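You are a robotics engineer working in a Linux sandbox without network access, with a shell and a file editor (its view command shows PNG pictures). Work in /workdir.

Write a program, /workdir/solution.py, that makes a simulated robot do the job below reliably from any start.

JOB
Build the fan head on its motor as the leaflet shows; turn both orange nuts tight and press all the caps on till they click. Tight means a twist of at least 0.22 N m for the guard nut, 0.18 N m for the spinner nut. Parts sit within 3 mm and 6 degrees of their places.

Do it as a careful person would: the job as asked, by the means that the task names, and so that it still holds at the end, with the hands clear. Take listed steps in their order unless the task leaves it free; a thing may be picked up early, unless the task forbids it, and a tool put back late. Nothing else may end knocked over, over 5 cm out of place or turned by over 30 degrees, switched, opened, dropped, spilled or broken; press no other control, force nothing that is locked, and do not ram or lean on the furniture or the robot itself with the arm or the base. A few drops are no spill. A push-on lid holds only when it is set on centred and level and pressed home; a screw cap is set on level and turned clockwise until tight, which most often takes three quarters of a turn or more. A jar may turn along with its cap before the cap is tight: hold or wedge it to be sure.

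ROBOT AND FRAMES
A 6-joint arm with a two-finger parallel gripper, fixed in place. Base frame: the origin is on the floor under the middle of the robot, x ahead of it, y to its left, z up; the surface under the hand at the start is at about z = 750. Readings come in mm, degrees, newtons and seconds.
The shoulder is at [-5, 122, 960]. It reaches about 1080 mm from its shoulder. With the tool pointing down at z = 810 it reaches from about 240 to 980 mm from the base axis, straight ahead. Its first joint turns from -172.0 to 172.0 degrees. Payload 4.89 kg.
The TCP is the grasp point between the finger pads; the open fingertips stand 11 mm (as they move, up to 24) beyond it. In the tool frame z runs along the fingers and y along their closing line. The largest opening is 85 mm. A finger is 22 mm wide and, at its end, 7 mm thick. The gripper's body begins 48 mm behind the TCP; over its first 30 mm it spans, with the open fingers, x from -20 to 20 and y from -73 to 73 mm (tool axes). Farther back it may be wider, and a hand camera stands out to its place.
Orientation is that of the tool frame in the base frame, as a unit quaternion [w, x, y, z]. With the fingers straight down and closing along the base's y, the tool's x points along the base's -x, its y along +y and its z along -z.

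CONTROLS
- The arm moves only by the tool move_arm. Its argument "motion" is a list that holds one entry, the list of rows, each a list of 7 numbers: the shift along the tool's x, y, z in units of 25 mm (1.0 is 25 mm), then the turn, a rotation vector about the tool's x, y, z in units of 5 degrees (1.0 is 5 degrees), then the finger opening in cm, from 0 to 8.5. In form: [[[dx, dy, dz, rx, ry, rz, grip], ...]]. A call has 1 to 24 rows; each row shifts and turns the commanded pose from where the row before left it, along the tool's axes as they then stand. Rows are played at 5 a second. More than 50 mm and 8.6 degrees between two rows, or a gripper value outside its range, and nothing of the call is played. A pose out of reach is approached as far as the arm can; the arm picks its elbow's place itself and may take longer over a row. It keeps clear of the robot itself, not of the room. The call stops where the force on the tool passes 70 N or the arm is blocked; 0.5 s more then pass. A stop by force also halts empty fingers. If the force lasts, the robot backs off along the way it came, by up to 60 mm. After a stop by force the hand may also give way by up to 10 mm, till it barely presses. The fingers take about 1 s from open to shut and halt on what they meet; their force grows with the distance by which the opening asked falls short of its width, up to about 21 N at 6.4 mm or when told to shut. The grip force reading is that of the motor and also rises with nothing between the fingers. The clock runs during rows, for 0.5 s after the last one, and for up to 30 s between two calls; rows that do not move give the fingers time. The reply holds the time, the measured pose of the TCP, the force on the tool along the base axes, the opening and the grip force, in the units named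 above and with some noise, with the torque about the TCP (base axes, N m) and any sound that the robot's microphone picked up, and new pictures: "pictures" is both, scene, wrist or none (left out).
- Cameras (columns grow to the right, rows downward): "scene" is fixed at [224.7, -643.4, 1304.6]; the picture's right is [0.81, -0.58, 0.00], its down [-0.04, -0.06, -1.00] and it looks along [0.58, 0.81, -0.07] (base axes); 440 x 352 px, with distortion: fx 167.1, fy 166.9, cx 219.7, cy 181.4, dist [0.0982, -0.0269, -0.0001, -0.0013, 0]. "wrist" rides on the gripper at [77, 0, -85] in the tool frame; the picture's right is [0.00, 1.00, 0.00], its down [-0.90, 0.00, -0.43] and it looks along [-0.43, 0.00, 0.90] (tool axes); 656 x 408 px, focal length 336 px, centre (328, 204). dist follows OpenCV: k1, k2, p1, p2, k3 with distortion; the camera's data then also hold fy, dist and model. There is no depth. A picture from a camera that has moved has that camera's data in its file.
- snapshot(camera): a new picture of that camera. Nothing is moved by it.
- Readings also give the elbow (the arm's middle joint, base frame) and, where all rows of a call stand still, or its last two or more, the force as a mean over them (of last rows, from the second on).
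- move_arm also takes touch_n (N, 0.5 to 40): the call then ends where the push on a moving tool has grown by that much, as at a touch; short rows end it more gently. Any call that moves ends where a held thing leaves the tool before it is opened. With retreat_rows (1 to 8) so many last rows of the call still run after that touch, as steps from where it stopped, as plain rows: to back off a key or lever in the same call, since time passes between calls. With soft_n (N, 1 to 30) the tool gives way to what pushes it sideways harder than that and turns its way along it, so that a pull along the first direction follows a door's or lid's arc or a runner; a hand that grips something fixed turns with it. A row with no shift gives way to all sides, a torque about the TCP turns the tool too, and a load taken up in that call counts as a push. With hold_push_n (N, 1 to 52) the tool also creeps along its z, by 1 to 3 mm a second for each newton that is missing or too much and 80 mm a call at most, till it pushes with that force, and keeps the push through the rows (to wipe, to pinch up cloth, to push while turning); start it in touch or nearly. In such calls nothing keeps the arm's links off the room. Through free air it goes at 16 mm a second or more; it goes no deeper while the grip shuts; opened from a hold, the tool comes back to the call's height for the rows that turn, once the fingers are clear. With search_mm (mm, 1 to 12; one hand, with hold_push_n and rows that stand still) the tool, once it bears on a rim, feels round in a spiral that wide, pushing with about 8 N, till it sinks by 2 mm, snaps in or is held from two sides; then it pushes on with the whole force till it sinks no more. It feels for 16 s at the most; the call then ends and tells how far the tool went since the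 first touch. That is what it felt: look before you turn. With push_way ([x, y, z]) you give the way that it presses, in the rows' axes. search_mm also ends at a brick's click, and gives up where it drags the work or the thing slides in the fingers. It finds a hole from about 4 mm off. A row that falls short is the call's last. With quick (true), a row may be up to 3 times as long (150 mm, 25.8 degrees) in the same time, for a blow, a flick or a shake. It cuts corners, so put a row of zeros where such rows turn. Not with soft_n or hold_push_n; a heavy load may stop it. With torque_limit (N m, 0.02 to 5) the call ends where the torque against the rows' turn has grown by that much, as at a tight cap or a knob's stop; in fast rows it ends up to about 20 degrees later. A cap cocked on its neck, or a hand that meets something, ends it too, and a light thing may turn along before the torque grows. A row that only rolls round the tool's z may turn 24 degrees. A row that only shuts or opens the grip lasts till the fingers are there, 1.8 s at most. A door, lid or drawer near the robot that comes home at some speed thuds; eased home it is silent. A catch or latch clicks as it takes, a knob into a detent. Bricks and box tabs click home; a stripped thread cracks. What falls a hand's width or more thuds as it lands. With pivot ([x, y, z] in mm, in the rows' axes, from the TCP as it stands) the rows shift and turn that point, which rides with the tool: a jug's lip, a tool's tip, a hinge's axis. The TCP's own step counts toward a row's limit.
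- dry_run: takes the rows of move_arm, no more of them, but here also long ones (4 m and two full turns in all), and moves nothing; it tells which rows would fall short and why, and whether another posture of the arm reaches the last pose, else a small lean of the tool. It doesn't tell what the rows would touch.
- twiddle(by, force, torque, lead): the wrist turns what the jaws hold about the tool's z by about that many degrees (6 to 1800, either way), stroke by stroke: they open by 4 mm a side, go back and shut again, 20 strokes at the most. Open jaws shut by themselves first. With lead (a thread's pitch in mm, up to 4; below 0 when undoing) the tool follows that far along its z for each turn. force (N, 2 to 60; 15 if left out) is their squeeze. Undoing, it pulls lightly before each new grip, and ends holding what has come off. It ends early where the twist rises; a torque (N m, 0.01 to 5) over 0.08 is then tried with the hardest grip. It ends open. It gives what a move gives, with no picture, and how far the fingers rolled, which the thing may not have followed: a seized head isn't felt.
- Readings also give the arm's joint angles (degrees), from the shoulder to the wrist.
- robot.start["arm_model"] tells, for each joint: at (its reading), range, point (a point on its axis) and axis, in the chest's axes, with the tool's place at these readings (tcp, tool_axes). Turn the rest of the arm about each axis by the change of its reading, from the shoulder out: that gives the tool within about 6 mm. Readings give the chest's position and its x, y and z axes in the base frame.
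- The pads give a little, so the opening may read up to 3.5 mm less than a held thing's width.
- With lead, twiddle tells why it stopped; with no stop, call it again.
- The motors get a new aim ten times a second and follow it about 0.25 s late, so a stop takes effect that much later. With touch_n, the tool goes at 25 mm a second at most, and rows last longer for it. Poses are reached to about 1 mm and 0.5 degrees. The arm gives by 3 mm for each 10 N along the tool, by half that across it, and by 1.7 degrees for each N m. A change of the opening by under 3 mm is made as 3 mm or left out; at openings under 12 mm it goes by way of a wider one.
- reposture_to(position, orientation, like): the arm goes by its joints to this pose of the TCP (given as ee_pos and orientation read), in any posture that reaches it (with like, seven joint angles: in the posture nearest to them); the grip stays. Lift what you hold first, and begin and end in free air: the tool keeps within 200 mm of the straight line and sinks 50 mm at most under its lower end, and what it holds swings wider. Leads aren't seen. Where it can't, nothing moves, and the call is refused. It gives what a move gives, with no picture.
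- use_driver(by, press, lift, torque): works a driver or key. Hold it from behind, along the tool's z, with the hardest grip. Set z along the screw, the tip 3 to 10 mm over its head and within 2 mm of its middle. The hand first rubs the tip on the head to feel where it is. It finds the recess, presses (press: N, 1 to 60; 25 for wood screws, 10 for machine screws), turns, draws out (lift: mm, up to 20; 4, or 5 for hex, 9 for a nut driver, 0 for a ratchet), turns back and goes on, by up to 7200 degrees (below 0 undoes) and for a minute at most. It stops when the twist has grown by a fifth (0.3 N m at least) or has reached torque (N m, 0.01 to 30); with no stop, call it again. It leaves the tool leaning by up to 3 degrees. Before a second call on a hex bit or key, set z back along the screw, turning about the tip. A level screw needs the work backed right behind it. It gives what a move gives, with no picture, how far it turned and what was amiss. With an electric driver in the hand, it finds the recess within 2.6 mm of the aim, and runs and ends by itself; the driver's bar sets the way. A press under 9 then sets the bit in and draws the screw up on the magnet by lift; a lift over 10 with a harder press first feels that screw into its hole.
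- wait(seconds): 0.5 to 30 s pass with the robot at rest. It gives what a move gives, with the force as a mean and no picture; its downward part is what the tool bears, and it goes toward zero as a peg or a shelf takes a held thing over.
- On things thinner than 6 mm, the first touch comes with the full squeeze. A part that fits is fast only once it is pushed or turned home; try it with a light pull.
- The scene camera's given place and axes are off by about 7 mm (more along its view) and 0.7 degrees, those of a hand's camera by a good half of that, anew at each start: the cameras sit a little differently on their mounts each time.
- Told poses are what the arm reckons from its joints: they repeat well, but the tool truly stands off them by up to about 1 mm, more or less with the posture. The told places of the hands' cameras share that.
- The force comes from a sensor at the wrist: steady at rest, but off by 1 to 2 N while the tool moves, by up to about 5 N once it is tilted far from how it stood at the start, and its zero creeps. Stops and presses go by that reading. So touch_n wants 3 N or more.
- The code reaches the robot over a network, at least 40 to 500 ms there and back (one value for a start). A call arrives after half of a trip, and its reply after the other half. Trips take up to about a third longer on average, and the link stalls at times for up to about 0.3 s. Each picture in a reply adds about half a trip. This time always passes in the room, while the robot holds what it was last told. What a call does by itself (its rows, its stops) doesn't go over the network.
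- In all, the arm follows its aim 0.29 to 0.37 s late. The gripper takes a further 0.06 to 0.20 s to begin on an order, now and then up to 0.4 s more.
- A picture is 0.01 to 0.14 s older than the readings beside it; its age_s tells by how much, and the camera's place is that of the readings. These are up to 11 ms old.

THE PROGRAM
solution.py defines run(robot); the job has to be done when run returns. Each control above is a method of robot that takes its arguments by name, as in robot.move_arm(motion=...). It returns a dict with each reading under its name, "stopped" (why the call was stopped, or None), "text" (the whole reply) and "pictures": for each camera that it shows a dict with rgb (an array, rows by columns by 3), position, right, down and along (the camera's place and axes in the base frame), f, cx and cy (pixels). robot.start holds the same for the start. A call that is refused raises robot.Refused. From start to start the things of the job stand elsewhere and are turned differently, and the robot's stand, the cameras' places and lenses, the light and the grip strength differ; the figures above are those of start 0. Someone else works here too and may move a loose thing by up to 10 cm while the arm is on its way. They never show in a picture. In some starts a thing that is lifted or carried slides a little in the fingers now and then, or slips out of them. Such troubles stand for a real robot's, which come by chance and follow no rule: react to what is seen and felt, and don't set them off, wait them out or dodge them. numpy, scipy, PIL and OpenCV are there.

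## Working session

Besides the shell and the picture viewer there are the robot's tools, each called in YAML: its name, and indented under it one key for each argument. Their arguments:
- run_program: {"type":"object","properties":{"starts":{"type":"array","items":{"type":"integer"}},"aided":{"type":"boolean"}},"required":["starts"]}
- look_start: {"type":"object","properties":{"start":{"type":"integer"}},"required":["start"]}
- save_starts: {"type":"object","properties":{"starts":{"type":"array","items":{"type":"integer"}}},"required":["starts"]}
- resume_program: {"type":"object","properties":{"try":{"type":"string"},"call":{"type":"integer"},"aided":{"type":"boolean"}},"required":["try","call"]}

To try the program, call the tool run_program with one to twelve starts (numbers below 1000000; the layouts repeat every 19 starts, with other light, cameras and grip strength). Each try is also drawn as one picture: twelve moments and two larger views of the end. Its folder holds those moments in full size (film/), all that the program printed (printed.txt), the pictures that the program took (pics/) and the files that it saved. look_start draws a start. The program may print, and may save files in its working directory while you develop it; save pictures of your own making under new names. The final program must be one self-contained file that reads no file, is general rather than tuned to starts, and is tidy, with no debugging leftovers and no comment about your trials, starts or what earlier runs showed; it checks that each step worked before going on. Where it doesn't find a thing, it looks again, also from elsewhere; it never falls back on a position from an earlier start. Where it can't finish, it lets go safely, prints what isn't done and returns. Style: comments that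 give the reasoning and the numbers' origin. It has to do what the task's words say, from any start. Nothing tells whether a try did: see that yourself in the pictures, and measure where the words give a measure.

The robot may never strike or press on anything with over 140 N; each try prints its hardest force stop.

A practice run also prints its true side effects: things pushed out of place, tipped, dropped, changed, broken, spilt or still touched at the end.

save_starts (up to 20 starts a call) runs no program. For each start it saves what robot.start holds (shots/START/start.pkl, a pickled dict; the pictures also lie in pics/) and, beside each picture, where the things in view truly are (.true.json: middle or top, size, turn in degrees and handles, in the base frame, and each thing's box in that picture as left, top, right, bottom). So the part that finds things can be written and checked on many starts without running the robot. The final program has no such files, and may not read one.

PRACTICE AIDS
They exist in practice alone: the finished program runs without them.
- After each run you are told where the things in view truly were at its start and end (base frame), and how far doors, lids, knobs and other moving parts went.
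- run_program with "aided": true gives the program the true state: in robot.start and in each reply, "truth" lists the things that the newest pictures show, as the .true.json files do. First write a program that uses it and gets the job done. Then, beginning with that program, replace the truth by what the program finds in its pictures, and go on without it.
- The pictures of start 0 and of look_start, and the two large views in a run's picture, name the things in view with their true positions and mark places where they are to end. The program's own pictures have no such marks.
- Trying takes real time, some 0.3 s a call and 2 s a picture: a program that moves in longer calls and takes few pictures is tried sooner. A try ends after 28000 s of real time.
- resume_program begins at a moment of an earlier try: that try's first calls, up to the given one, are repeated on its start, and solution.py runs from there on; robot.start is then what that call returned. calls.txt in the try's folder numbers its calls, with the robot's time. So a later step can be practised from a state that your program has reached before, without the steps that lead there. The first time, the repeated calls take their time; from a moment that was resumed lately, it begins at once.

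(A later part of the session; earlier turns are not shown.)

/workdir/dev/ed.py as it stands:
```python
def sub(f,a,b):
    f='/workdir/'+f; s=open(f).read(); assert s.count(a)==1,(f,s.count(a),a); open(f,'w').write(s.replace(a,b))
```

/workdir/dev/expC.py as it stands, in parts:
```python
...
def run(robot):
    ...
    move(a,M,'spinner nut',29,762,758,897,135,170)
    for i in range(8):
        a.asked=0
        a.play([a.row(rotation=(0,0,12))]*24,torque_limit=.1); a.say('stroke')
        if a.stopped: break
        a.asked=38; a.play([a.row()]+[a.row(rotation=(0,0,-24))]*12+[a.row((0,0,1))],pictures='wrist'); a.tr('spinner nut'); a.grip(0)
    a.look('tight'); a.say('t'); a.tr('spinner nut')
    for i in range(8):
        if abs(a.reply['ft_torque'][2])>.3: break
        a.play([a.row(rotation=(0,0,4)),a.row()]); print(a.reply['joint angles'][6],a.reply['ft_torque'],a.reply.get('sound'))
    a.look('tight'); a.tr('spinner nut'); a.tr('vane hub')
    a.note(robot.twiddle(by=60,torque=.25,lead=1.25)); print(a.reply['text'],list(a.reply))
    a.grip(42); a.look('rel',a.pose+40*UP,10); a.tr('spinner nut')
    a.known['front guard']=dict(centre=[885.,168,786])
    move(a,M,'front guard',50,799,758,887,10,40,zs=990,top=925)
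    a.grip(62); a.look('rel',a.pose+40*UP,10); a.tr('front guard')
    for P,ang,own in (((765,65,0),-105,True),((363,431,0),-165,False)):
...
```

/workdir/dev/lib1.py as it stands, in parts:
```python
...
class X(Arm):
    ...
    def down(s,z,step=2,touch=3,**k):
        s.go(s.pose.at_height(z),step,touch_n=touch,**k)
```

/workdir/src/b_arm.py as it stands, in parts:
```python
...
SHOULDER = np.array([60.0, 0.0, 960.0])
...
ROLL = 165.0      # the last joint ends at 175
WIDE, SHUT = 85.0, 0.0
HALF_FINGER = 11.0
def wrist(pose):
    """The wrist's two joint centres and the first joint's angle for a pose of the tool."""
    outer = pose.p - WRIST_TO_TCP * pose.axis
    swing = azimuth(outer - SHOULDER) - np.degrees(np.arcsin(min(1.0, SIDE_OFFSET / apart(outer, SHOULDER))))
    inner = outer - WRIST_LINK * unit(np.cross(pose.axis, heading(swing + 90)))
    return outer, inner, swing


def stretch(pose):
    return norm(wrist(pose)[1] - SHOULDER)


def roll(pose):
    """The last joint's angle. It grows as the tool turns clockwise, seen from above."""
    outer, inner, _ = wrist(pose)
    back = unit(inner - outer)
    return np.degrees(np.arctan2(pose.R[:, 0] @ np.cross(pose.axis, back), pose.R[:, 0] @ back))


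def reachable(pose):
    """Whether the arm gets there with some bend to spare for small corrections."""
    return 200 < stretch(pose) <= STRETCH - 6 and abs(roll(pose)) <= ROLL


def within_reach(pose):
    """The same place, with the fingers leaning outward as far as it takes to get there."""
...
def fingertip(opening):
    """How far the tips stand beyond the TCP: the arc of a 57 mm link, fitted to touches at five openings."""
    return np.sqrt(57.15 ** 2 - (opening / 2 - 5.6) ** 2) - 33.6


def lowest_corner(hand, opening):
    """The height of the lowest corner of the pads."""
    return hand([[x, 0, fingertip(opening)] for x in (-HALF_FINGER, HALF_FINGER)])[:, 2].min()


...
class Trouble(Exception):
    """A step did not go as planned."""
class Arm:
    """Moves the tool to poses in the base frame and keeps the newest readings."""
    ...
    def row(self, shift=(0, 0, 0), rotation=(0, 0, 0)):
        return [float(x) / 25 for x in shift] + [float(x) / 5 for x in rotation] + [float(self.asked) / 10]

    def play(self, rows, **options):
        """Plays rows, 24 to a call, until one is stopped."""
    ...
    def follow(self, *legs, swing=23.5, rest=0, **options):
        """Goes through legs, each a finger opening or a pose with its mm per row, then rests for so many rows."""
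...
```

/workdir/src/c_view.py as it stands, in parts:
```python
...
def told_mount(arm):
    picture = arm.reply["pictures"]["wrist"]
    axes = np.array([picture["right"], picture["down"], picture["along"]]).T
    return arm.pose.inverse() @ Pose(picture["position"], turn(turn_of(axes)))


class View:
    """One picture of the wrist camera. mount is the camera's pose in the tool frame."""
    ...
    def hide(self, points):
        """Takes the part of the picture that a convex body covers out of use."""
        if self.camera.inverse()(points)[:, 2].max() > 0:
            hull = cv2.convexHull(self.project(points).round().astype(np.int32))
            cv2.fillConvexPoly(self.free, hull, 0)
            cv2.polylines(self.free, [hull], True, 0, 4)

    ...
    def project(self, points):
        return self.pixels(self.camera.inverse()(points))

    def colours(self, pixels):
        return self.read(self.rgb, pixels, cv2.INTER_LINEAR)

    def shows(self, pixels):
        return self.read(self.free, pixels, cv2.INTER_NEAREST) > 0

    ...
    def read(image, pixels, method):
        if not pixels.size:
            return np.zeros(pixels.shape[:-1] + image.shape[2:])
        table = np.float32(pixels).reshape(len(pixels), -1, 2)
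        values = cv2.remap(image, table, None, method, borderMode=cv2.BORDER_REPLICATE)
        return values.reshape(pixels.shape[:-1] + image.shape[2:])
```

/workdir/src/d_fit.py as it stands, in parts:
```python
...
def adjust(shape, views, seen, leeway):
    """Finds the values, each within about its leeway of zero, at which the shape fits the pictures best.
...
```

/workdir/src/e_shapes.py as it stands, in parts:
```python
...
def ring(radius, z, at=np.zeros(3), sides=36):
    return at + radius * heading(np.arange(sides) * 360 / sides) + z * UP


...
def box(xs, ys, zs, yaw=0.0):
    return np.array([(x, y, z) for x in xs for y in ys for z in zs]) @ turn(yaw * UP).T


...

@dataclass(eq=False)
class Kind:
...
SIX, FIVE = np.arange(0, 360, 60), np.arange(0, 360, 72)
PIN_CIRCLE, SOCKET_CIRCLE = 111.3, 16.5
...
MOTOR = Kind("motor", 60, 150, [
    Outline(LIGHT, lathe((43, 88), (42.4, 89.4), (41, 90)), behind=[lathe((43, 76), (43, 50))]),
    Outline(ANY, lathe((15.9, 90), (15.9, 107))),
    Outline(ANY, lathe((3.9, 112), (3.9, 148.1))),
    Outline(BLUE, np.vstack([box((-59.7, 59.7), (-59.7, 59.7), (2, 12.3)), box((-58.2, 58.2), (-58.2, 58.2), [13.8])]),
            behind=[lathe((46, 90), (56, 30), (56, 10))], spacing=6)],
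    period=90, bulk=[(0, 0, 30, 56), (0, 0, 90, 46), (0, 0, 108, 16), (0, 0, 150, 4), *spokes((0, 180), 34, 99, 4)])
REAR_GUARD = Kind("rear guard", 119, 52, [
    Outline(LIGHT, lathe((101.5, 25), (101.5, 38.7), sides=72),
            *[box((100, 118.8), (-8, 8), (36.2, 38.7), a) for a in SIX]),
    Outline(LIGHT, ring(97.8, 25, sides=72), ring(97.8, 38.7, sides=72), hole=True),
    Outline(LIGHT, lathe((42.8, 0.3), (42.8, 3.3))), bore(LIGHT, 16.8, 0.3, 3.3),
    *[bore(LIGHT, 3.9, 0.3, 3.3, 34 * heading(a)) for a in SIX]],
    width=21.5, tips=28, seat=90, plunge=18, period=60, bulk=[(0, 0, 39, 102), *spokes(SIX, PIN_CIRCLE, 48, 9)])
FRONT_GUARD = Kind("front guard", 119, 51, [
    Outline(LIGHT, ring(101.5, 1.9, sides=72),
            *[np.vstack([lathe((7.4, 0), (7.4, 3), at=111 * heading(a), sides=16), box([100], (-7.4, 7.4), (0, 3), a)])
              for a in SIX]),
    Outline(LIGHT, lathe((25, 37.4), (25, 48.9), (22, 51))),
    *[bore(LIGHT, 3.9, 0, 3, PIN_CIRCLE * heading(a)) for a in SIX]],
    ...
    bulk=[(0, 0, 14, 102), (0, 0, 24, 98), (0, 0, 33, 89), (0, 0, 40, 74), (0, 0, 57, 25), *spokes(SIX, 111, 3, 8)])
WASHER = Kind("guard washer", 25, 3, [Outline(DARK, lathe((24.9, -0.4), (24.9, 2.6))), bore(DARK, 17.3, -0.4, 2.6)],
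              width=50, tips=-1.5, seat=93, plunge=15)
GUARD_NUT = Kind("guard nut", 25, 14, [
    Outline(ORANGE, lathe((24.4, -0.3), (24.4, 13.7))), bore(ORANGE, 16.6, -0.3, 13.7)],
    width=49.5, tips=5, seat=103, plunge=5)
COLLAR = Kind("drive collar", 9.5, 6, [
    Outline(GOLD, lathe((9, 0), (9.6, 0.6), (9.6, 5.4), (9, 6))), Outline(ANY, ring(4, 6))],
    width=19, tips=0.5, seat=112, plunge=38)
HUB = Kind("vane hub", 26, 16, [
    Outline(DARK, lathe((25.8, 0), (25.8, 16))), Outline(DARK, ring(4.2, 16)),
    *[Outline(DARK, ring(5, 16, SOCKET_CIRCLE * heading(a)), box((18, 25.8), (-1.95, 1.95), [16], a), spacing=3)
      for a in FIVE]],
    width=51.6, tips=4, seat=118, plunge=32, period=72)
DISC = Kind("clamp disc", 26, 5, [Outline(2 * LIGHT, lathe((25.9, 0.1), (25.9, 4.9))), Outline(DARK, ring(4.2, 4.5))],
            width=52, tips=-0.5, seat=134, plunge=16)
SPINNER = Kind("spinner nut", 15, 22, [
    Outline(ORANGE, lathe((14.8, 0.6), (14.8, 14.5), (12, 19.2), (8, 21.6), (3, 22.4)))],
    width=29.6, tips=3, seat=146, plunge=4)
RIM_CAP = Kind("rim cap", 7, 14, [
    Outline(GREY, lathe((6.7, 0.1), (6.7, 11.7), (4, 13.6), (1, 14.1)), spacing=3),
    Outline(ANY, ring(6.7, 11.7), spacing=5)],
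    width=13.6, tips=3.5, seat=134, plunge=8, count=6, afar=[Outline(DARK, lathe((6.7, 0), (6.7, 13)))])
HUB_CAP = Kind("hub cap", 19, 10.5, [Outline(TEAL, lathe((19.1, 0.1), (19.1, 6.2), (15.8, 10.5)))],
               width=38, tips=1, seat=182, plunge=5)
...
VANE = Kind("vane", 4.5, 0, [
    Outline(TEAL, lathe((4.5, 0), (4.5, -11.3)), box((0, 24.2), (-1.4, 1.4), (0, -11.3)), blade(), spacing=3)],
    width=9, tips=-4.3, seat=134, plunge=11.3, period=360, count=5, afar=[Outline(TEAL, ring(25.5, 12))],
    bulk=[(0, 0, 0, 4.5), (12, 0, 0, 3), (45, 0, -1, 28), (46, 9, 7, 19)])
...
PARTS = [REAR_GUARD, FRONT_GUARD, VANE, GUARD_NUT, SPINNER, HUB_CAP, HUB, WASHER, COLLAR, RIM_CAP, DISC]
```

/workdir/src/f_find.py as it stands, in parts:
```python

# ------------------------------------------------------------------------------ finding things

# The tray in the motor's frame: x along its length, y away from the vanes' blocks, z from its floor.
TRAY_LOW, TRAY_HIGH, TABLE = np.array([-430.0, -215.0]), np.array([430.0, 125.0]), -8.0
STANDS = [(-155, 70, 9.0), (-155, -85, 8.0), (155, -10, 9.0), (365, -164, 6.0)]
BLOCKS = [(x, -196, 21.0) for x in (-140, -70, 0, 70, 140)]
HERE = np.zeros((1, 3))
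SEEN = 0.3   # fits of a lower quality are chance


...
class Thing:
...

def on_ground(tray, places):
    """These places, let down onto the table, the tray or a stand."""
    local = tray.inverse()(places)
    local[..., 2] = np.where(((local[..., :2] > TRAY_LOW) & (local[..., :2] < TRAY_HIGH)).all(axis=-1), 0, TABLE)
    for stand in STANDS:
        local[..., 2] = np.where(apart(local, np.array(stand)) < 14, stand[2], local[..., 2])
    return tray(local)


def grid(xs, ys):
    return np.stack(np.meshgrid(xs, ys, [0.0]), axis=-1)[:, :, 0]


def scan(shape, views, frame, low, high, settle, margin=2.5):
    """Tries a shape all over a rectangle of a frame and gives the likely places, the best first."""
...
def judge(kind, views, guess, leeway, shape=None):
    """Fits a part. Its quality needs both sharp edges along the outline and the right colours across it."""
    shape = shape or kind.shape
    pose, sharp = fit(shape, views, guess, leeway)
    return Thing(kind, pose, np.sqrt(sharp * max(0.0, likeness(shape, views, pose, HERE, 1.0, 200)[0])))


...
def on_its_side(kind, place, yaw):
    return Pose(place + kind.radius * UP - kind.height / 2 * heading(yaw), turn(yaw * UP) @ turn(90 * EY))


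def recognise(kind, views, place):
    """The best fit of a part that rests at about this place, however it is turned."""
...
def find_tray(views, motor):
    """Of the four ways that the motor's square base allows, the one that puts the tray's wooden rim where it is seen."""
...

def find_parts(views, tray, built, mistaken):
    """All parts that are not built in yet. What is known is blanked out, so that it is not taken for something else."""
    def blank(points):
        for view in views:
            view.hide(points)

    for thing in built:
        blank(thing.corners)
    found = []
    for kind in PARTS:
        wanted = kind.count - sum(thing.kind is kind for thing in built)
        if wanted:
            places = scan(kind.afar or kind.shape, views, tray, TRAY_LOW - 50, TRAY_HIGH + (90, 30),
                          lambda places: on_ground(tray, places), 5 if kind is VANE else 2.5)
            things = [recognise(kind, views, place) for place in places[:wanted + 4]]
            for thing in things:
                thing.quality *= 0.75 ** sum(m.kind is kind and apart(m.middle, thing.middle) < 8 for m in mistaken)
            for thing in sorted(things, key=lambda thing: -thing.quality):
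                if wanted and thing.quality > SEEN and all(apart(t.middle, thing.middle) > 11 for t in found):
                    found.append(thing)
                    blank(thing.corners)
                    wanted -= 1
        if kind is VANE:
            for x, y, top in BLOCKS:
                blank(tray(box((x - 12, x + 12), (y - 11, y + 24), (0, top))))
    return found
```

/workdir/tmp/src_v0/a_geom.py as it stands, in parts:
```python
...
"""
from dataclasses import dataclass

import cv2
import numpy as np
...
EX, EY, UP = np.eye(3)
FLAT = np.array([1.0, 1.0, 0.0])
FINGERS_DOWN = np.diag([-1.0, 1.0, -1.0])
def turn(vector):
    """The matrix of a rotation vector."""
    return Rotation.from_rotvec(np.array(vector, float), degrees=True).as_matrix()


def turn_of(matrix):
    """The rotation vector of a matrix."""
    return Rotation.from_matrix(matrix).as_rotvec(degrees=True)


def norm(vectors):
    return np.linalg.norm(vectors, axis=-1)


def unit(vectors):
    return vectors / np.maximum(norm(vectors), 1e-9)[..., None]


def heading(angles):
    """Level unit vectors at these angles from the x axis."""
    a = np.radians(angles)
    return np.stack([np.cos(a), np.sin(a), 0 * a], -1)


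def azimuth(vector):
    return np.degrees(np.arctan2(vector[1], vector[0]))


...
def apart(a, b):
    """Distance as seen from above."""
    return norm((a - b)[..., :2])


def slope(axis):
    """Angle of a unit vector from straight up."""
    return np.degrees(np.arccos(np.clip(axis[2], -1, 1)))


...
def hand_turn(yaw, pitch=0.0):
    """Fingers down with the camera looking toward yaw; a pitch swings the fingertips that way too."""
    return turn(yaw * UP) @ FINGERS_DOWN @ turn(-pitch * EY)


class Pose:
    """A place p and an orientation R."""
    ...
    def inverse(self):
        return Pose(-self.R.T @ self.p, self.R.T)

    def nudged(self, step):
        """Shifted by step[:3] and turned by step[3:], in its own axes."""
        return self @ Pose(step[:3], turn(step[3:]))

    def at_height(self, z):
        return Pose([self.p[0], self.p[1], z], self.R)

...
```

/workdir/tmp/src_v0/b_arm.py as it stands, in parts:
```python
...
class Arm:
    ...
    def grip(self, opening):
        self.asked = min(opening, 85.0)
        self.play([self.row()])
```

```bash
cd /workdir && python - <<'E'
exec(open('/workdir/dev/ed.py').read())
s=open('src/f_find.py').read()
a=s.index('@dataclass'); b=s.index('def on_ground'); c=s.index('def grid(')
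thing=s[a:b]; ground=s[b:c]
open('src/e_shapes.py','a').write('\n\n'+thing.rstrip()+'\n')
open('src/f_room.py','w').write('''

# ---------------------------------------------------------------------------- room for the hand

# The tray in the motor's frame: x along its length, y away from the vanes' blocks, z from its floor.
TRAY_LOW, TRAY_HIGH, TABLE = np.array([-430.0, -215.0]), np.array([430.0, 125.0]), -8.0
STANDS = [(-155, 70, 9.0), (-155, -85, 8.0), (155, -10, 9.0), (365, -164, 6.0)]
BLOCKS = [(x, -196, 21.0) for x in (-140, -70, 0, 70, 140)]


'''+ground+'''def prism(frame, x, y, top, radius=0.0, half=(0, 0)):
    """An upright obstacle, as a row of numbers: a rectangle of these half sizes, widened by a radius."""
    return [*frame([x, y, top]), *heading(frame.yaw)[:2], *half, radius]


def woodwork(tray):
    """The tray's rim, the vanes' blocks and the washer's two rails."""
    (x, y), (long, wide) = (TRAY_LOW + TRAY_HIGH) / 2, (TRAY_HIGH - TRAY_LOW) / 2 - 3
    rim = [prism(tray, x, y + side * wide, 4.5, 3, (long, 0)) for side in (-1, 1)]
    rim += [prism(tray, x + side * long, y, 4.5, 3, (0, wide)) for side in (-1, 1)]
    return rim + [prism(tray, *block, half=(11, 11)) for block in BLOCKS] + [prism(tray, *STANDS[0], half=(12, 25))]


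def leaflet(tray):
    """The leaflet leans back somewhere behind the tray, so that whole side is kept clear."""
    return [prism(tray, 100, 220 + 0.7 * top, top + 40, half=(330, 60)) for top in range(0, 240, 40)]


def prisms(things):
    rows = []
    for thing in things:
        kind = thing.kind
        if kind.bulk:
            rows += [prism(thing.pose, *cylinder) for cylinder in kind.bulk]
        else:
            corners = thing.corners - thing.middle
            rows.append(prism(Pose(thing.middle), 0, 0, corners[:, 2].max(), norm(corners[:, :2]).max()))
    return rows


def gaps(points, obstacles):
    """Each point's distance from the nearest obstacle; below zero inside one."""
    x, y, top, cos, sin, long, wide, radius = np.asarray(obstacles).T
    dx, dy, above = points[:, 0, None] - x, points[:, 1, None] - y, points[:, 2, None] - top
    along, across = np.abs(dx * cos + dy * sin) - long, np.abs(dy * cos - dx * sin) - wide

    def joint(a, b):
        return np.where((a > 0) & (b > 0), np.hypot(a, b), np.maximum(a, b))

    return joint(joint(along, across) - radius, above).min(axis=1)


@lru_cache
def hand_balls(opening):
    """The hand as balls (x, y, z, radius) in the tool frame.

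    The tips are drawn 2 mm short: heights are known well, and the hand feels its way down.
    """
    y, z = opening / 2, fingertip(opening)
    finger = [(x, y + out, z - back, 0) for x in np.linspace(-HALF_FINGER, HALF_FINGER, 5)
              for out, back in ((0, 2), (7, 2), (0, 12), (12, 12), (0, 22), (15, 22))]
    finger += [(0, y + 9, z - 34, 14), (0, y + 14, z - 50, 19), (0, max(y + 11, 30), -62, 22)]
    body = [(0, 0, -70, 28), (0, 0, -98, 42), (0, 0, -135, 46), (0, 0, -180, 52), (0, 0, -242, 65), (82, 0, -98, 30)]
    return np.array(body + [(x, side * b, c, radius) for x, b, c, radius in finger for side in (-1, 1)])


def crowding(hand, opening, obstacles):
    """A cost that grows as the hand comes within 6 mm of something.

    The hand comes and goes from straight above, so a pose that is free has a free way too.
    """
    balls = hand_balls(opening)
    gap = (gaps(hand(balls[:, :3]), obstacles) - balls[:, 3]).min()
    return 0.3 * max(0.0, 6 - gap) ** 2 if gap > -4 else np.inf
''')
head='''

# ------------------------------------------------------------------------------ finding things

HERE = np.zeros((1, 3))
SEEN = 0.3   # fits of a lower quality are chance


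'''
open('src/g_find.py','w').write(head+s[c:])
import os; os.remove('src/f_find.py')
sub('src/a_geom.py','from dataclasses import dataclass\n','from dataclasses import dataclass\nfrom functools import lru_cache\n')
s=open('src/g_find.py').read()
s=s[:s.index('def find_parts')]+'''def find_kind(kind, wanted, views, tray, known, mistaken):
    """The best places for so many parts of a kind, where there is room for them among the known things."""
    margin = {VANE: 5.0, DISC: 1.5}.get(kind, 2.5)   # the disc has the tray's colour and only a narrow shadow
    places = scan(kind.afar or kind.shape, views, tray, TRAY_LOW - 50, TRAY_HIGH + (90, 30),
                  lambda places: on_ground(tray, places), margin)
    places = places[gaps(places, prisms(thing for thing in known if thing.pose.p[2] < tray.p[2] + 60)) > 0.7 * kind.radius - 4]
    things = [recognise(kind, views, place) for place in places[:wanted + 4]]
    for thing in things:
        thing.quality *= 0.75 ** sum(m.kind is kind and apart(m.middle, thing.middle) < 8 for m in mistaken)
    found = []
    for thing in sorted(things, key=lambda thing: -thing.quality):
        if thing.quality > SEEN and all(apart(other.middle, thing.middle) > 11 for other in found):
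            found.append(thing)
    return found[:wanted]


def find_parts(views, tray, built, mistaken):
    """All parts that are not built in yet. What is known is blanked out, so that it is not taken for something else."""
    def blank(bodies):
        for body in bodies:
            for view in views:
                view.hide(body)

    blank(thing.corners for thing in built)
    loose = []
    for kind in PARTS:
        wanted = kind.count - sum(thing.kind is kind for thing in built)
        found = find_kind(kind, wanted, views, tray, built + loose, mistaken) if wanted else []
        blank(thing.corners for thing in found)
        if kind is VANE:
            blank(tray(box((x - 12, x + 12), (y - 11, y + 24), (0, top))) for x, y, top in BLOCKS)
        loose += found
    return loose
'''
open('src/g_find.py','w').write(s)
E
cat > src/h_plan.py <<'E'


# ------------------------------------------------------------------------------ choosing a grip

LOOK_RISE = 55.0   # from this far above a grip, the camera sees the part clear of the fingers
LET_GO = 8.0       # the fingers open by this much to let go


@dataclass
class Plan:
    thing: Thing
    held: Pose       # the thing in the tool frame
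    opening: float   # on the way down
    goal: Pose
    cost: float

    def hand_at(self, pose):
        return pose @ self.held.inverse()


def hover_rise(kind):
    """How far over its seat a held part is looked at: clear of all, even if it hangs askew by 15 degrees."""
    return kind.plunge + 10 + 0.27 * kind.radius


def resting(hand, kind, goal):
    """The hand's last pose over a seat. Thin parts drop the last bit, as the tips must stay above the seat."""
    return hand + max(0.0, goal.p[2] + 0.7 - lowest_corner(hand, kind.width)) * UP


def grips(thing):
    """Ways to take a thing, each as a cost and the hand's pose."""
    kind, frames, tips = thing.kind, [thing.pose], thing.kind.tips
    yaws, pitches, offsets, usual = range(0, 360, 15), range(-25, 26, 5), (0, -3, 3, -6, 6), 0
    if kind is REAR_GUARD:
        # Its wires give no hold; a tab's end and the rim's inner wall do.
        frames = [thing.pose @ Pose(108.7 * heading(a), turn(a * UP)) for a in SIX]
        yaws, pitches, offsets = (90, -90), (0, -10, 10), (0,)
    elif kind is VANE:
        yaws, pitches, offsets = (0, 180), range(-15, 16, 5), (-4, 0, 4)
    elif thing.lying:
        # Taken across its axis with the hand leaning toward its top, it can be stood up by leaning the other way.
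        frames, tips = [Pose(thing.middle, turn(azimuth(thing.pose.axis) * UP))], 1.2 - kind.radius
        yaws, pitches, offsets, usual = (0,), (-45, -55, -65), (-5,), -55
    for frame in frames:
        for yaw in yaws:
            for pitch in pitches:
                R = hand_turn(yaw, pitch)
                for offset in offsets:
                    # The part's axis crosses the pads at this offset, 3 mm from their ends; the lower corner is at tips.
                    hand = Pose(-R @ (offset, 0, fingertip(kind.width) - 3), R)
                    hand += (tips - lowest_corner(hand, kind.width)) * UP
                    yield 0.15 * abs(pitch - usual) + 0.05 * offset ** 2 + 3 * (kind is VANE and yaw > 0), frame @ hand


def alike(kind, goal):
    """The goal in all turns at which the part fits."""
    return [goal @ Pose(R=turn(yaw * UP)) for yaw in np.arange(0, 360, kind.period or 15)]


def best_plan(thing, goals, obstacles, now, limit=np.inf):
    """The cheapest way to take a thing and bring it to one of the goals, if there is one under the limit."""
    kind, best = thing.kind, None
    options = [(cost + abs(roll(hand) - roll(now)) / 200, hand) for cost, hand in grips(thing) if reachable(hand + 15 * UP)]
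    placing = {}
    for cost, hand in sorted(options, key=lambda option: option[0]):
        if cost >= limit:
            break
        tight, spare = min((crowding(hand, kind.width + spare, obstacles) + 0.4 * (12 - spare), spare) for spare in (12, 7))
        cost += tight + crowding(within_reach(hand + LOOK_RISE * UP), WIDE, obstacles)
        if cost >= limit:
            continue
        held = hand.inverse() @ thing.pose
        for goal in goals:
            end = resting(goal @ held.inverse(), kind, goal)
            key = (*end.p.round(1), *end.R.round(2).flat)
            if key not in placing:
                fine = reachable(end) and reachable(end + (kind.plunge + 3) * UP)
                placing[key] = crowding(end, kind.width + LET_GO, obstacles) if fine else np.inf, roll(end)
            # A guard swings wide as it turns, so turns cost more the larger the part is.
            total = cost + placing[key][0] + abs(placing[key][1] - roll(hand)) * max(kind.radius, 25) / 5000
            if total < limit:
                best, limit = Plan(thing, held, kind.width + spare, goal, total), total
    return best


def free_places(thing, tray, obstacles):
    """Places on the tray with room for a part and the fingers, away from under the guards; the nearest first."""
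    places = tray(grid(*(np.arange(low, high, 15) for low, high in zip(TRAY_LOW, TRAY_HIGH))).reshape(-1, 3))
    reach = norm((thing.corners - thing.pose.p)[:, :2]).max()
    room = gaps(places, obstacles + [prism(tray, 0, 0, 10, 150)] + [prism(tray, *stand, 26) for stand in STANDS]) - reach
    costs = apart(places, thing.pose.p) + 30 * np.maximum(0, 22 - room)
    return places[np.argsort(costs)]
E
cat > src/i_job.py <<'E'


# ------------------------------------------------------------------------------- looking around

class Bench:
    """Keeps track of the tray and the parts, and takes the pictures that tell where they are."""

    def __init__(self, arm):
        self.arm = arm
        self.mount = told_mount(arm)
        self.tray = Pose((0, 0, 750 - TABLE))
        self.loose, self.built, self.mistaken = [], [], []

    def obstacles(self, but=None):
        return woodwork(self.tray) + leaflet(self.tray) + prisms(t for t in self.loose + self.built if t is not but)

    def clear_height(self):
        """At this height the hand, and a guard that hangs from it, pass over the fan."""
        return max([self.tray.p[2] + MOTOR.height] + [row[2] for row in prisms(self.built)]) + 80

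    def way_to(self, pose, step=48.0):
        """Legs that lead up, across and down to a pose."""
        now, z = self.arm.pose, self.clear_height()
        if apart(now.p, pose.p) < 8 and norm(turn_of(now.R.T @ pose.R)) < 8:
            return [(pose, step)]
        return [(corner.at_height(z), step) for corner in (now, pose) if corner.p[2] < z - 5] + [(pose, step)]

    def view_after(self, *legs, **options):
        self.arm.follow(*legs, rest=1, pictures="wrist", **options)
        return View(self.arm, self.mount)

    def look_from(self, pose, opening=WIDE):
        self.arm.asked = opening
        return self.view_after(*self.way_to(pose))

    def side_view(self, place, like):
        """A view of a place from high up and to one side, which gives depth together with one from above."""
        yaw = azimuth(like.R[:, 1]) - 90
        poses = [Pose(place + 120 * heading(yaw + side), hand_turn(yaw)).at_height(self.clear_height()) for side in (-90, 90)]
        return self.look_from(min(poses, key=lambda pose: stretch(pose) + 100 * max(0, abs(roll(pose)) - ROLL)))

    def find_motor(self):
        """Looks at the table from the start, then in an arc round the robot, until the motor shows."""
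        view, start = View(self.arm, self.mount), azimuth(self.arm.pose.p - SHOULDER)
        stops = [(reach, start + aside) for reach in (600, 400) for aside in (0, 30, -30, 60, -60)]
        for reach, angle in stops:
            motor = find_motor(view, self.tray.p[2])
            if motor.quality > 0.45:
                toward = azimuth(motor.pose.p - SHOULDER)
                view = self.look_from(Pose(motor.pose.p - 50 * heading(toward) + 290 * UP, hand_turn(toward)))
                motor = find_motor(view, self.tray.p[2])
                if motor.quality > 0.45:
                    return motor.pose, view
            view = self.look_from(Pose(SHOULDER + reach * heading(angle), hand_turn(angle)).at_height(1100))
        raise Trouble("the motor is nowhere to be seen")

    def measure_motor(self):
        """Finds the motor's axis and the camera's true mount from four sides, and its height by touch."""
        motor, first = self.find_motor()
        over = motor.p + 182 * UP
        ahead = wrist(Pose(over, FINGERS_DOWN))[2]
        views = [self.look_from(Pose(over, hand_turn(ahead + 135)))]
        views += [self.view_after((Pose(over, hand_turn(ahead + yaw)), 20)) for yaw in (45, -45, -135)]

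        def refit(motor, share, height):
            step, quality = adjust(
                MOTOR.shape, views, lambda x, view: (view.hand @ self.mount.nudged(x[:6])).inverse() @ motor.nudged(x[6:]),
                share * np.array([7, 7, 14, 1, 1, 1, 7, 7, height, 0, 0, 3]))
            self.mount = self.mount.nudged(step[:6])
            return motor.nudged(step[6:]), quality

        motor, _ = refit(motor, 1, 0)
        shaft = Pose(motor.p + (MOTOR.height + fingertip(SHUT) + 0.5) * UP, self.arm.pose.R)
        self.arm.follow((shaft + 14 * UP, 20), SHUT)
        self.arm.follow((shaft + -14 * UP, 1.5), touch_n=3)
        if not self.arm.stopped:
            raise Trouble("the motor's shaft is not felt where it is seen")
        motor, _ = refit(motor + (self.arm.pose.p[2] - shaft.p[2]) * UP, 0.7, 0)
        motor, quality = refit(motor, 0.5, 0)
        self.arm.follow((shaft + 20 * UP, 20))
        if quality < SEEN:
            raise Trouble("the motor cannot be made out from close by")
        self.tray = find_tray(views + [first], motor)
        self.built = [Thing(MOTOR, self.tray, quality)]

    def survey(self, variant=0):
        """Finds all loose parts from four places along the tray; each variant looks from elsewhere."""
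        y, yaw, shift = [(-175, 90, 0), (-60, 0, -90), (-140, 90, 55), (-60, 180, 90)][variant % 4]
        poses = [self.tray @ Pose((x + shift, y, 295), hand_turn(yaw)) for x in (-330, -110, 110, 330)]
        if apart(poses[-1].p, self.arm.pose.p) < apart(poses[0].p, self.arm.pose.p):
            poses.reverse()
        self.loose = find_parts([self.look_from(pose, SHUT) for pose in poses], self.tray, self.built, self.mistaken)

    def inspect(self, thing, hand):
        """Looks closely at a loose thing, ending over the grip. Gives it as it is now, or None if it is not there."""
        kind = thing.kind
        views = [self.side_view(thing.middle, hand), self.look_from(hand + LOOK_RISE * UP)][::-1]
        if kind is RIM_CAP:
            seen = recognise(kind, views, on_ground(self.tray, thing.middle))
            if seen.lying:
                seen = self.which_way_round(seen)
        elif kind is VANE:
            seen = max(judge(kind, views, thing.pose, (4, 5, 4, 8, 6, 6)),
                       recognise(kind, views, on_ground(self.tray, thing.middle)), key=lambda t: t.quality)
            seen = judge(kind, views, seen.pose, (2, 2, 3, 5, 4, 3))
        else:
            tilt = 3 if kind.radius > 100 else 0
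            seen = judge(kind, views, thing.pose, (4, 4, tilt + 0.3, tilt, tilt, 4 if kind.period else 0))
        return seen if judge(kind, views[:1], seen.pose, (1, 1, 0, 0, 0, 0)).quality > SEEN + 0.05 else None

    def which_way_round(self, cap):
        """Looks at a lying cap from both ends, since only its dark mouth tells them apart."""
        along, views = azimuth(cap.pose.axis), []
        for side in (-1, 1):
            poses = [Pose(cap.middle + 110 * side * heading(along), hand_turn(along + yaw)) for yaw in (-90, 90)]
            views.append(self.look_from(min(poses, key=lambda pose: abs(roll(pose))).at_height(self.clear_height())))
        ends = [view.colours(view.project(cap.pose(ring(2.5, z)))).mean() for view, z in zip(views, (0, RIM_CAP.height))]
        ground = on_ground(self.tray, cap.middle)
        return Thing(RIM_CAP, on_its_side(RIM_CAP, ground, along + 180 * (ends[1] < ends[0])), cap.quality)

    def check_seat(self, kind, goal):
        """Backs off and gives the part as it is seen on its seat, or None if it is not there."""
        hand = self.arm.pose
        views = [self.view_after((hand + (kind.plunge + 15) * UP, 20), WIDE, (hand + (LOOK_RISE + 5) * UP, 30))]
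        leeway = (1.5, 1.5, 2, 3, 3, 5 if kind.period else 0)
        seen = judge(kind, views, goal, leeway)
        if kind.period == 60 or not in_place(seen, goal):
            seen = judge(kind, views + [self.side_view(goal.p, hand)], goal, leeway)
        return seen if in_place(seen, goal) else None


def in_place(thing, goal):
    """The job's measure: within 3 mm and 6 degrees."""
    return thing.quality > SEEN and norm(thing.pose.p - goal.p) < 3 and slope(thing.pose.axis) < 6


# -------------------------------------------------------------------------------------- the job

THREAD_TRAVEL, THREAD_PITCH = 7.0, 1.25   # of both nuts, from their heights as they are turned


class Job:
    def __init__(self, robot):
        self.arm = Arm(robot)
        self.bench = Bench(self.arm)
        self.plan = None   # while a part is in the fingers

    def seat_of(self, kind):
        return self.bench.tray + kind.seat * UP

    def built(self, kind):
        return next(thing for thing in self.bench.built if thing.kind is kind)

    def choose(self, kind, goals):
        best = None
        for thing in [thing for thing in self.bench.loose if thing.kind is kind]:
            obstacles = np.array(self.bench.obstacles(but=thing))
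            best = best_plan(thing, goals, obstacles, self.arm.pose, best.cost if best else np.inf) or best
        return best

    def take(self, kind, goals):
        """Picks up a part of this kind, in a grip that suits one of the goals."""
        arm, bench, surveys, checked = self.arm, self.bench, 0, None
        for _ in range(12):
            plan = self.choose(kind, goals)
            seen = plan and (checked if plan.thing is checked else bench.inspect(plan.thing, plan.hand_at(plan.thing.pose)))
            if seen:
                bench.loose[bench.loose.index(plan.thing)] = checked = seen
                change = plan.thing.pose.inverse() @ seen.pose
                if norm(change.p) > 2 or norm(turn_of(change.R)) > 5:
                    continue
                plan.thing = seen
                if self.grasp(plan):
                    return
            elif plan:
                bench.mistaken.append(plan.thing)
            bench.survey(surveys)
            surveys += 1
        raise Trouble(f"no {kind.name} could be found and picked up")

    def grasp(self, plan):
        """Feels its way down and shuts the fingers; tells whether they hold the part."""
        arm, kind, hand = self.arm, plan.thing.kind, plan.hand_at(plan.thing.pose)
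        above = hand + LOOK_RISE * UP
        way = self.bench.way_to(above)[:-1]
        arm.asked = plan.opening
        if way:
            arm.follow(*way, (above, 48))
        arm.follow((hand + 12 * UP, 5), touch_n=4)
        if not arm.stopped:
            arm.follow((hand + 8 * UP, 4), (hand, 3), touch_n=4)
        if arm.stopped:
            arm.follow((arm.pose + 0.7 * UP, 3))
        if arm.pose.p[2] < hand.p[2] + 2.5:
            arm.follow(SHUT)
            if abs(arm.opening - kind.width) < 3:
                plan.held = arm.pose.inverse() @ plan.thing.pose
                self.bench.loose.remove(plan.thing)
                self.plan = plan
                return True
        arm.follow(plan.opening, (above, 20))
        return False

    def check_hold(self, view):
        """Measures how the part sits in the fingers, as it may have slid."""
        plan, kind = self.plan, self.plan.thing.kind
        if self.arm.opening < kind.width - 5:
            raise Trouble(f"the {kind.name} slipped out")
        # It can slide along the pads and swing between them; a guard also sags under its own weight.
        pads = Pose((0, 0, fingertip(kind.width) - 4))
        leeway = (3, 0.5, 3, 5 if kind.period in (60, 360) else 1, 8, 4 if kind.period else 0)

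        def held(step):
            return pads.nudged(step) @ pads.inverse() @ plan.held

        step, _ = adjust(kind.shape, [view], lambda step, _: self.bench.mount.inverse() @ held(step), leeway)
        plan.held = held(step)

    def carry(self, rise):
        """Brings the held part over its goal, gently enough for the grip, and looks at it there."""
        plan, heavy = self.plan, self.plan.thing.kind.radius > 100
        way = self.bench.way_to(plan.hand_at(plan.goal) + rise * UP, 18 if heavy else 30)
        lift = [(self.arm.pose + 16 * UP, 8)] if len(way) > 1 else []
        self.check_hold(self.bench.view_after(*lift, *way, swing=5 if heavy else 18))

    def lower(self, plunge):
        """Lowers the held part until it touches or is home; gives how far it stays short."""
        arm, plan = self.arm, self.plan
        aim = plan.hand_at(plan.goal)
        end = resting(aim, plan.thing.kind, plan.goal)
        past = resting(aim + -1.5 * UP, plan.thing.kind, plan.goal)
        arm.follow((aim + (plunge + 5) * UP, 10), swing=4)
        arm.follow((aim + (plunge + 3) * UP, 2), (past, 2), touch_n=3)
        if arm.pose.p[2] > end.p[2] + 2.5:
            arm.play([arm.row()] * 3, hold_push_n=3, search_mm=3)
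        return arm.pose.p[2] - end.p[2]

    def release(self):
        self.arm.follow(self.plan.thing.kind.width + LET_GO)
        self.plan = None

    def put_on(self):
        kind = self.plan.thing.kind
        for _ in range(4):
            self.carry(hover_rise(kind))
            if self.lower(kind.plunge) < 2.5:
                return self.release()
        raise Trouble(f"the {kind.name} does not go on")

    def put_down(self):
        """Sets the held part down on a free place of the tray."""
        plan, bench = self.plan, self.bench
        self.carry(20)
        self.lower(0)
        self.release()
        self.arm.follow((self.arm.pose + LOOK_RISE * UP, 20))
        bench.loose.append(Thing(plan.thing.kind, plan.goal))

    def press(self, top, force):
        """Pushes on a spot with the shut fingertips; gives its height as felt at the end."""
        arm = self.arm
        # The fingers stand a little outward, clear of the shaft and the guard's dome.
        spot = top + 4 * unit((top - self.bench.tray.p) * FLAT) * (apart(top, self.bench.tray.p) > 5)
        R = within_reach(Pose(spot + 35 * UP, hand_turn(azimuth(arm.pose.R[:, 1]) - 90))).R
        hand = Pose(spot - fingertip(SHUT) * R[:, 2], R)
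        out = max(0.0, top[2] + 8 - lowest_corner(arm.pose, SHUT))
        arm.follow((arm.pose + out * UP, 10), (hand + 8 * UP, 10), SHUT)
        # The arm gives by 0.3 mm for each newton.
        arm.follow((hand + -(3 + 0.4 * force) * UP, 1.5), touch_n=force)
        return top[2] + arm.pose.p[2] - hand.p[2]

    def click(self, kind, goal, clicks):
        """Presses a cap until it clicks; push fits take up to 24 N."""
        for force in (26, 32, 38):
            if self.arm.clicks == clicks:
                self.press(goal(kind.height * UP), force)
        if self.arm.clicks == clicks:
            raise Trouble(f"the {kind.name} does not click")

    def tighten(self, kind, needed):
        """Runs a nut down in strokes and wrings it until the wrist feels half as much again as is needed."""
        arm, nut = self.arm, self.seat_of(kind).p
        hand = Pose(nut + (kind.tips + fingertip(kind.width)) * UP, FINGERS_DOWN)
        hand.R = hand_turn(wrist(hand)[2] + 160)
        sunk, twists = 0.0, []
        for _ in range(14):
            arm.follow(kind.width + 10, (hand + -min(sunk, THREAD_TRAVEL) * UP, 10), rest=2)
            idle = arm.reply["ft_torque"][2]
            arm.follow(SHUT)
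            arm.play([arm.row(rotation=12 * UP)] * 24, torque_limit=0.1)
            sunk += (roll(arm.pose) + 160) / 360 * THREAD_PITCH
            if arm.stopped:
                twists.append(self.wring(idle, 1.5 * needed))
                if twists[-1] >= 1.5 * needed or sum(twist > needed for twist in twists) >= 2:
                    return arm.follow(kind.width + 10)
        raise Trouble(f"the {kind.name} does not get tight")

    def wring(self, idle, wanted):
        """Turns on in small steps until the twist is reached or the pads slip; gives the twist that was held."""
        arm, twists = self.arm, [0.0, 0.0]
        while len(twists) < 14 and min(twists[-2:]) < wanted and roll(arm.pose) < ROLL:
            arm.play([arm.row(rotation=(3 if twists[-1] < wanted else 0) * UP), arm.row()])
            twists.append(arm.reply["ft_torque"][2] - idle)
        return sorted(twists)[-2]

    def install(self, kind, goal=None, twist=0.0):
        """Fetches a part, puts it on, makes it fast and checks it; starts over if it gets lost on the way."""
        goal = goal or self.seat_of(kind)
        for _ in range(4):
            self.take(kind, alike(kind, goal))
            clicks = self.arm.clicks
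            try:
                self.put_on()
            except Trouble:
                self.arm.follow(SHUT)
                if self.arm.opening > 1.5:
                    raise
                self.plan = None
                self.bench.survey()
                continue
            home = goal
            if twist:
                self.tighten(kind, twist)
                home = goal + -THREAD_TRAVEL * UP
            elif kind is VANE:
                self.press(goal.p + 5 * UP, 8)
            elif kind in (RIM_CAP, HUB_CAP):
                self.click(kind, goal, clicks)
                home = goal + -1 * UP
            seen = self.bench.check_seat(kind, home)
            if seen:
                return self.bench.built.append(seen)
            self.bench.survey()
        raise Trouble(f"the {kind.name} does not stay in its place")

    def prepare(self):
        """Finds everything, and moves the parts aside that the rear guard would cover."""
        bench = self.bench
        bench.measure_motor()
        bench.survey()
        for kind in (GUARD_NUT, HUB, SPINNER):
            for thing in [t for t in bench.loose if t.kind is kind and apart(t.middle, bench.tray.p) < 148]:
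                places = free_places(thing, bench.tray, bench.obstacles(but=thing))[:3]
                self.take(kind, [goal for place in places for goal in alike(kind, Pose(place))])
                self.put_down()

    def fit_vanes(self):
        for angle in FIVE:
            hub = Pose(self.seat_of(VANE).p, turn((self.built(HUB).pose.yaw + angle) * UP))
            self.install(VANE, hub @ Pose(SOCKET_CIRCLE * EX))

    def on_rear_guard(self, kind):
        """A seat that goes by the rear guard's pins, since the guard has some play on the motor."""
        guard = self.built(REAR_GUARD).pose
        return Pose(guard.p, turn(guard.yaw * UP)).at_height(self.seat_of(kind).p[2])

    def fit_rim_caps(self):
        # The far pins come first: they need a leaning grip, and a cap that lies can go on near pins only.
        pins = [Pose(self.on_rear_guard(RIM_CAP)(PIN_CIRCLE * heading(angle))) for angle in SIX]
        for pin in sorted(pins, key=lambda pin: -apart(pin.p, SHOULDER)):
            self.install(RIM_CAP, pin)

    def steps(self):
        return [("finding the motor and the parts", self.prepare),
                ("rear guard", lambda: self.install(REAR_GUARD)),
                ("guard washer", lambda: self.install(WASHER)),
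                ("guard nut", lambda: self.install(GUARD_NUT, twist=0.22)),
                ("drive collar", lambda: self.install(COLLAR)),
                ("vane hub", lambda: self.install(HUB)),
                ("vanes", self.fit_vanes),
                ("clamp disc", lambda: self.install(DISC)),
                ("spinner nut", lambda: self.install(SPINNER, twist=0.18)),
                ("front guard", lambda: self.install(FRONT_GUARD, self.on_rear_guard(FRONT_GUARD))),
                ("rim caps", self.fit_rim_caps),
                ("hub cap", lambda: self.install(HUB_CAP, self.on_rear_guard(HUB_CAP)))]

    def stand_clear(self):
        """Sets down what is still held, and lifts the open hand clear."""
        if self.plan:
            thing = self.plan.thing
            place = free_places(thing, self.bench.tray, self.bench.obstacles())[0]
            self.plan.goal = Pose(place + VANE.plunge * (thing.kind is VANE) * UP, self.plan.goal.R)
            self.put_down()
        self.arm.follow(min(WIDE, self.arm.opening + LET_GO), (self.arm.pose.at_height(self.bench.clear_height() + 30), 30))


def run(robot):
    job = Job(robot)
    left = job.steps()
    try:
        while left:
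            left[0][1]()
            left.pop(0)
        print("The fan head is built: both nuts are tight and all caps have clicked.")
    except (Trouble, robot.Refused) as trouble:
        print(f"Stopped: {trouble}. Not done: {', '.join(name for name, _ in left)}.")
    try:
        job.stand_clear()
    except (Trouble, robot.Refused) as trouble:
        print(f"The hand could not be cleared: {trouble}.")
E
python dev/tfind.py | grep  "disc\|^[0-9]"
```

```text
5 20 10.728317022323608
   clamp disc    0.45(0.9) 0.39x395,89 0.31x106,-181 0.28x-37,-180 0.31x-104,-181
9 20 13.206289529800415
   clamp disc    0.36x395,88 0.27x43,-189 0.21x-451,-3 0.25x-107,-179 0.27x394,98
16 20 11.377710103988647
   clamp disc    0.28x-37,-180 0.26x44,-190 0.37(0.7) 0.27x-44,-190 0.28x-112,-190
18 20 11.717342853546143
   clamp disc    0.39(1.0) 0.30x106,-181 0.27x43,-190 0.28x-105,-181 0.24x-43,-190
0 0.7 [666. 393. 758.] 45 | 1 0.64 [596. 462. 758.] 45 | 2 0.49 [629. 569. 758.] 45 | 3 0.43 [759. 160. 758.] 45 | 4 0.57 [629. 429. 758.] 46 | 5 0.25 [334. 348. 758.] 60 | 6 0.67 [600. 531. 758.] 45 | 7 0.3 [702. 291. 758.] 62 | 8 0.65 [775. 431. 758.] 44 | 9 0.57 [669. 466. 758.] 45 | 10 0.33 [828. 218. 758.] 29 | 11 0.53 [644. 419. 758.] 44 | 12 0.58 [632. 429. 758.] 46 | 13 0.6 [638. 432. 758.] 45 | 14 0.53 [743. 453. 758.] 46 | 15 0.56 [604. 387. 758.] 40 | 16 0.5 [737. 390. 758.] 45 | 17 0.35 [758. 210. 758.] 45 | 18 0.67 [810. 464. 758.] 45 | 
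```

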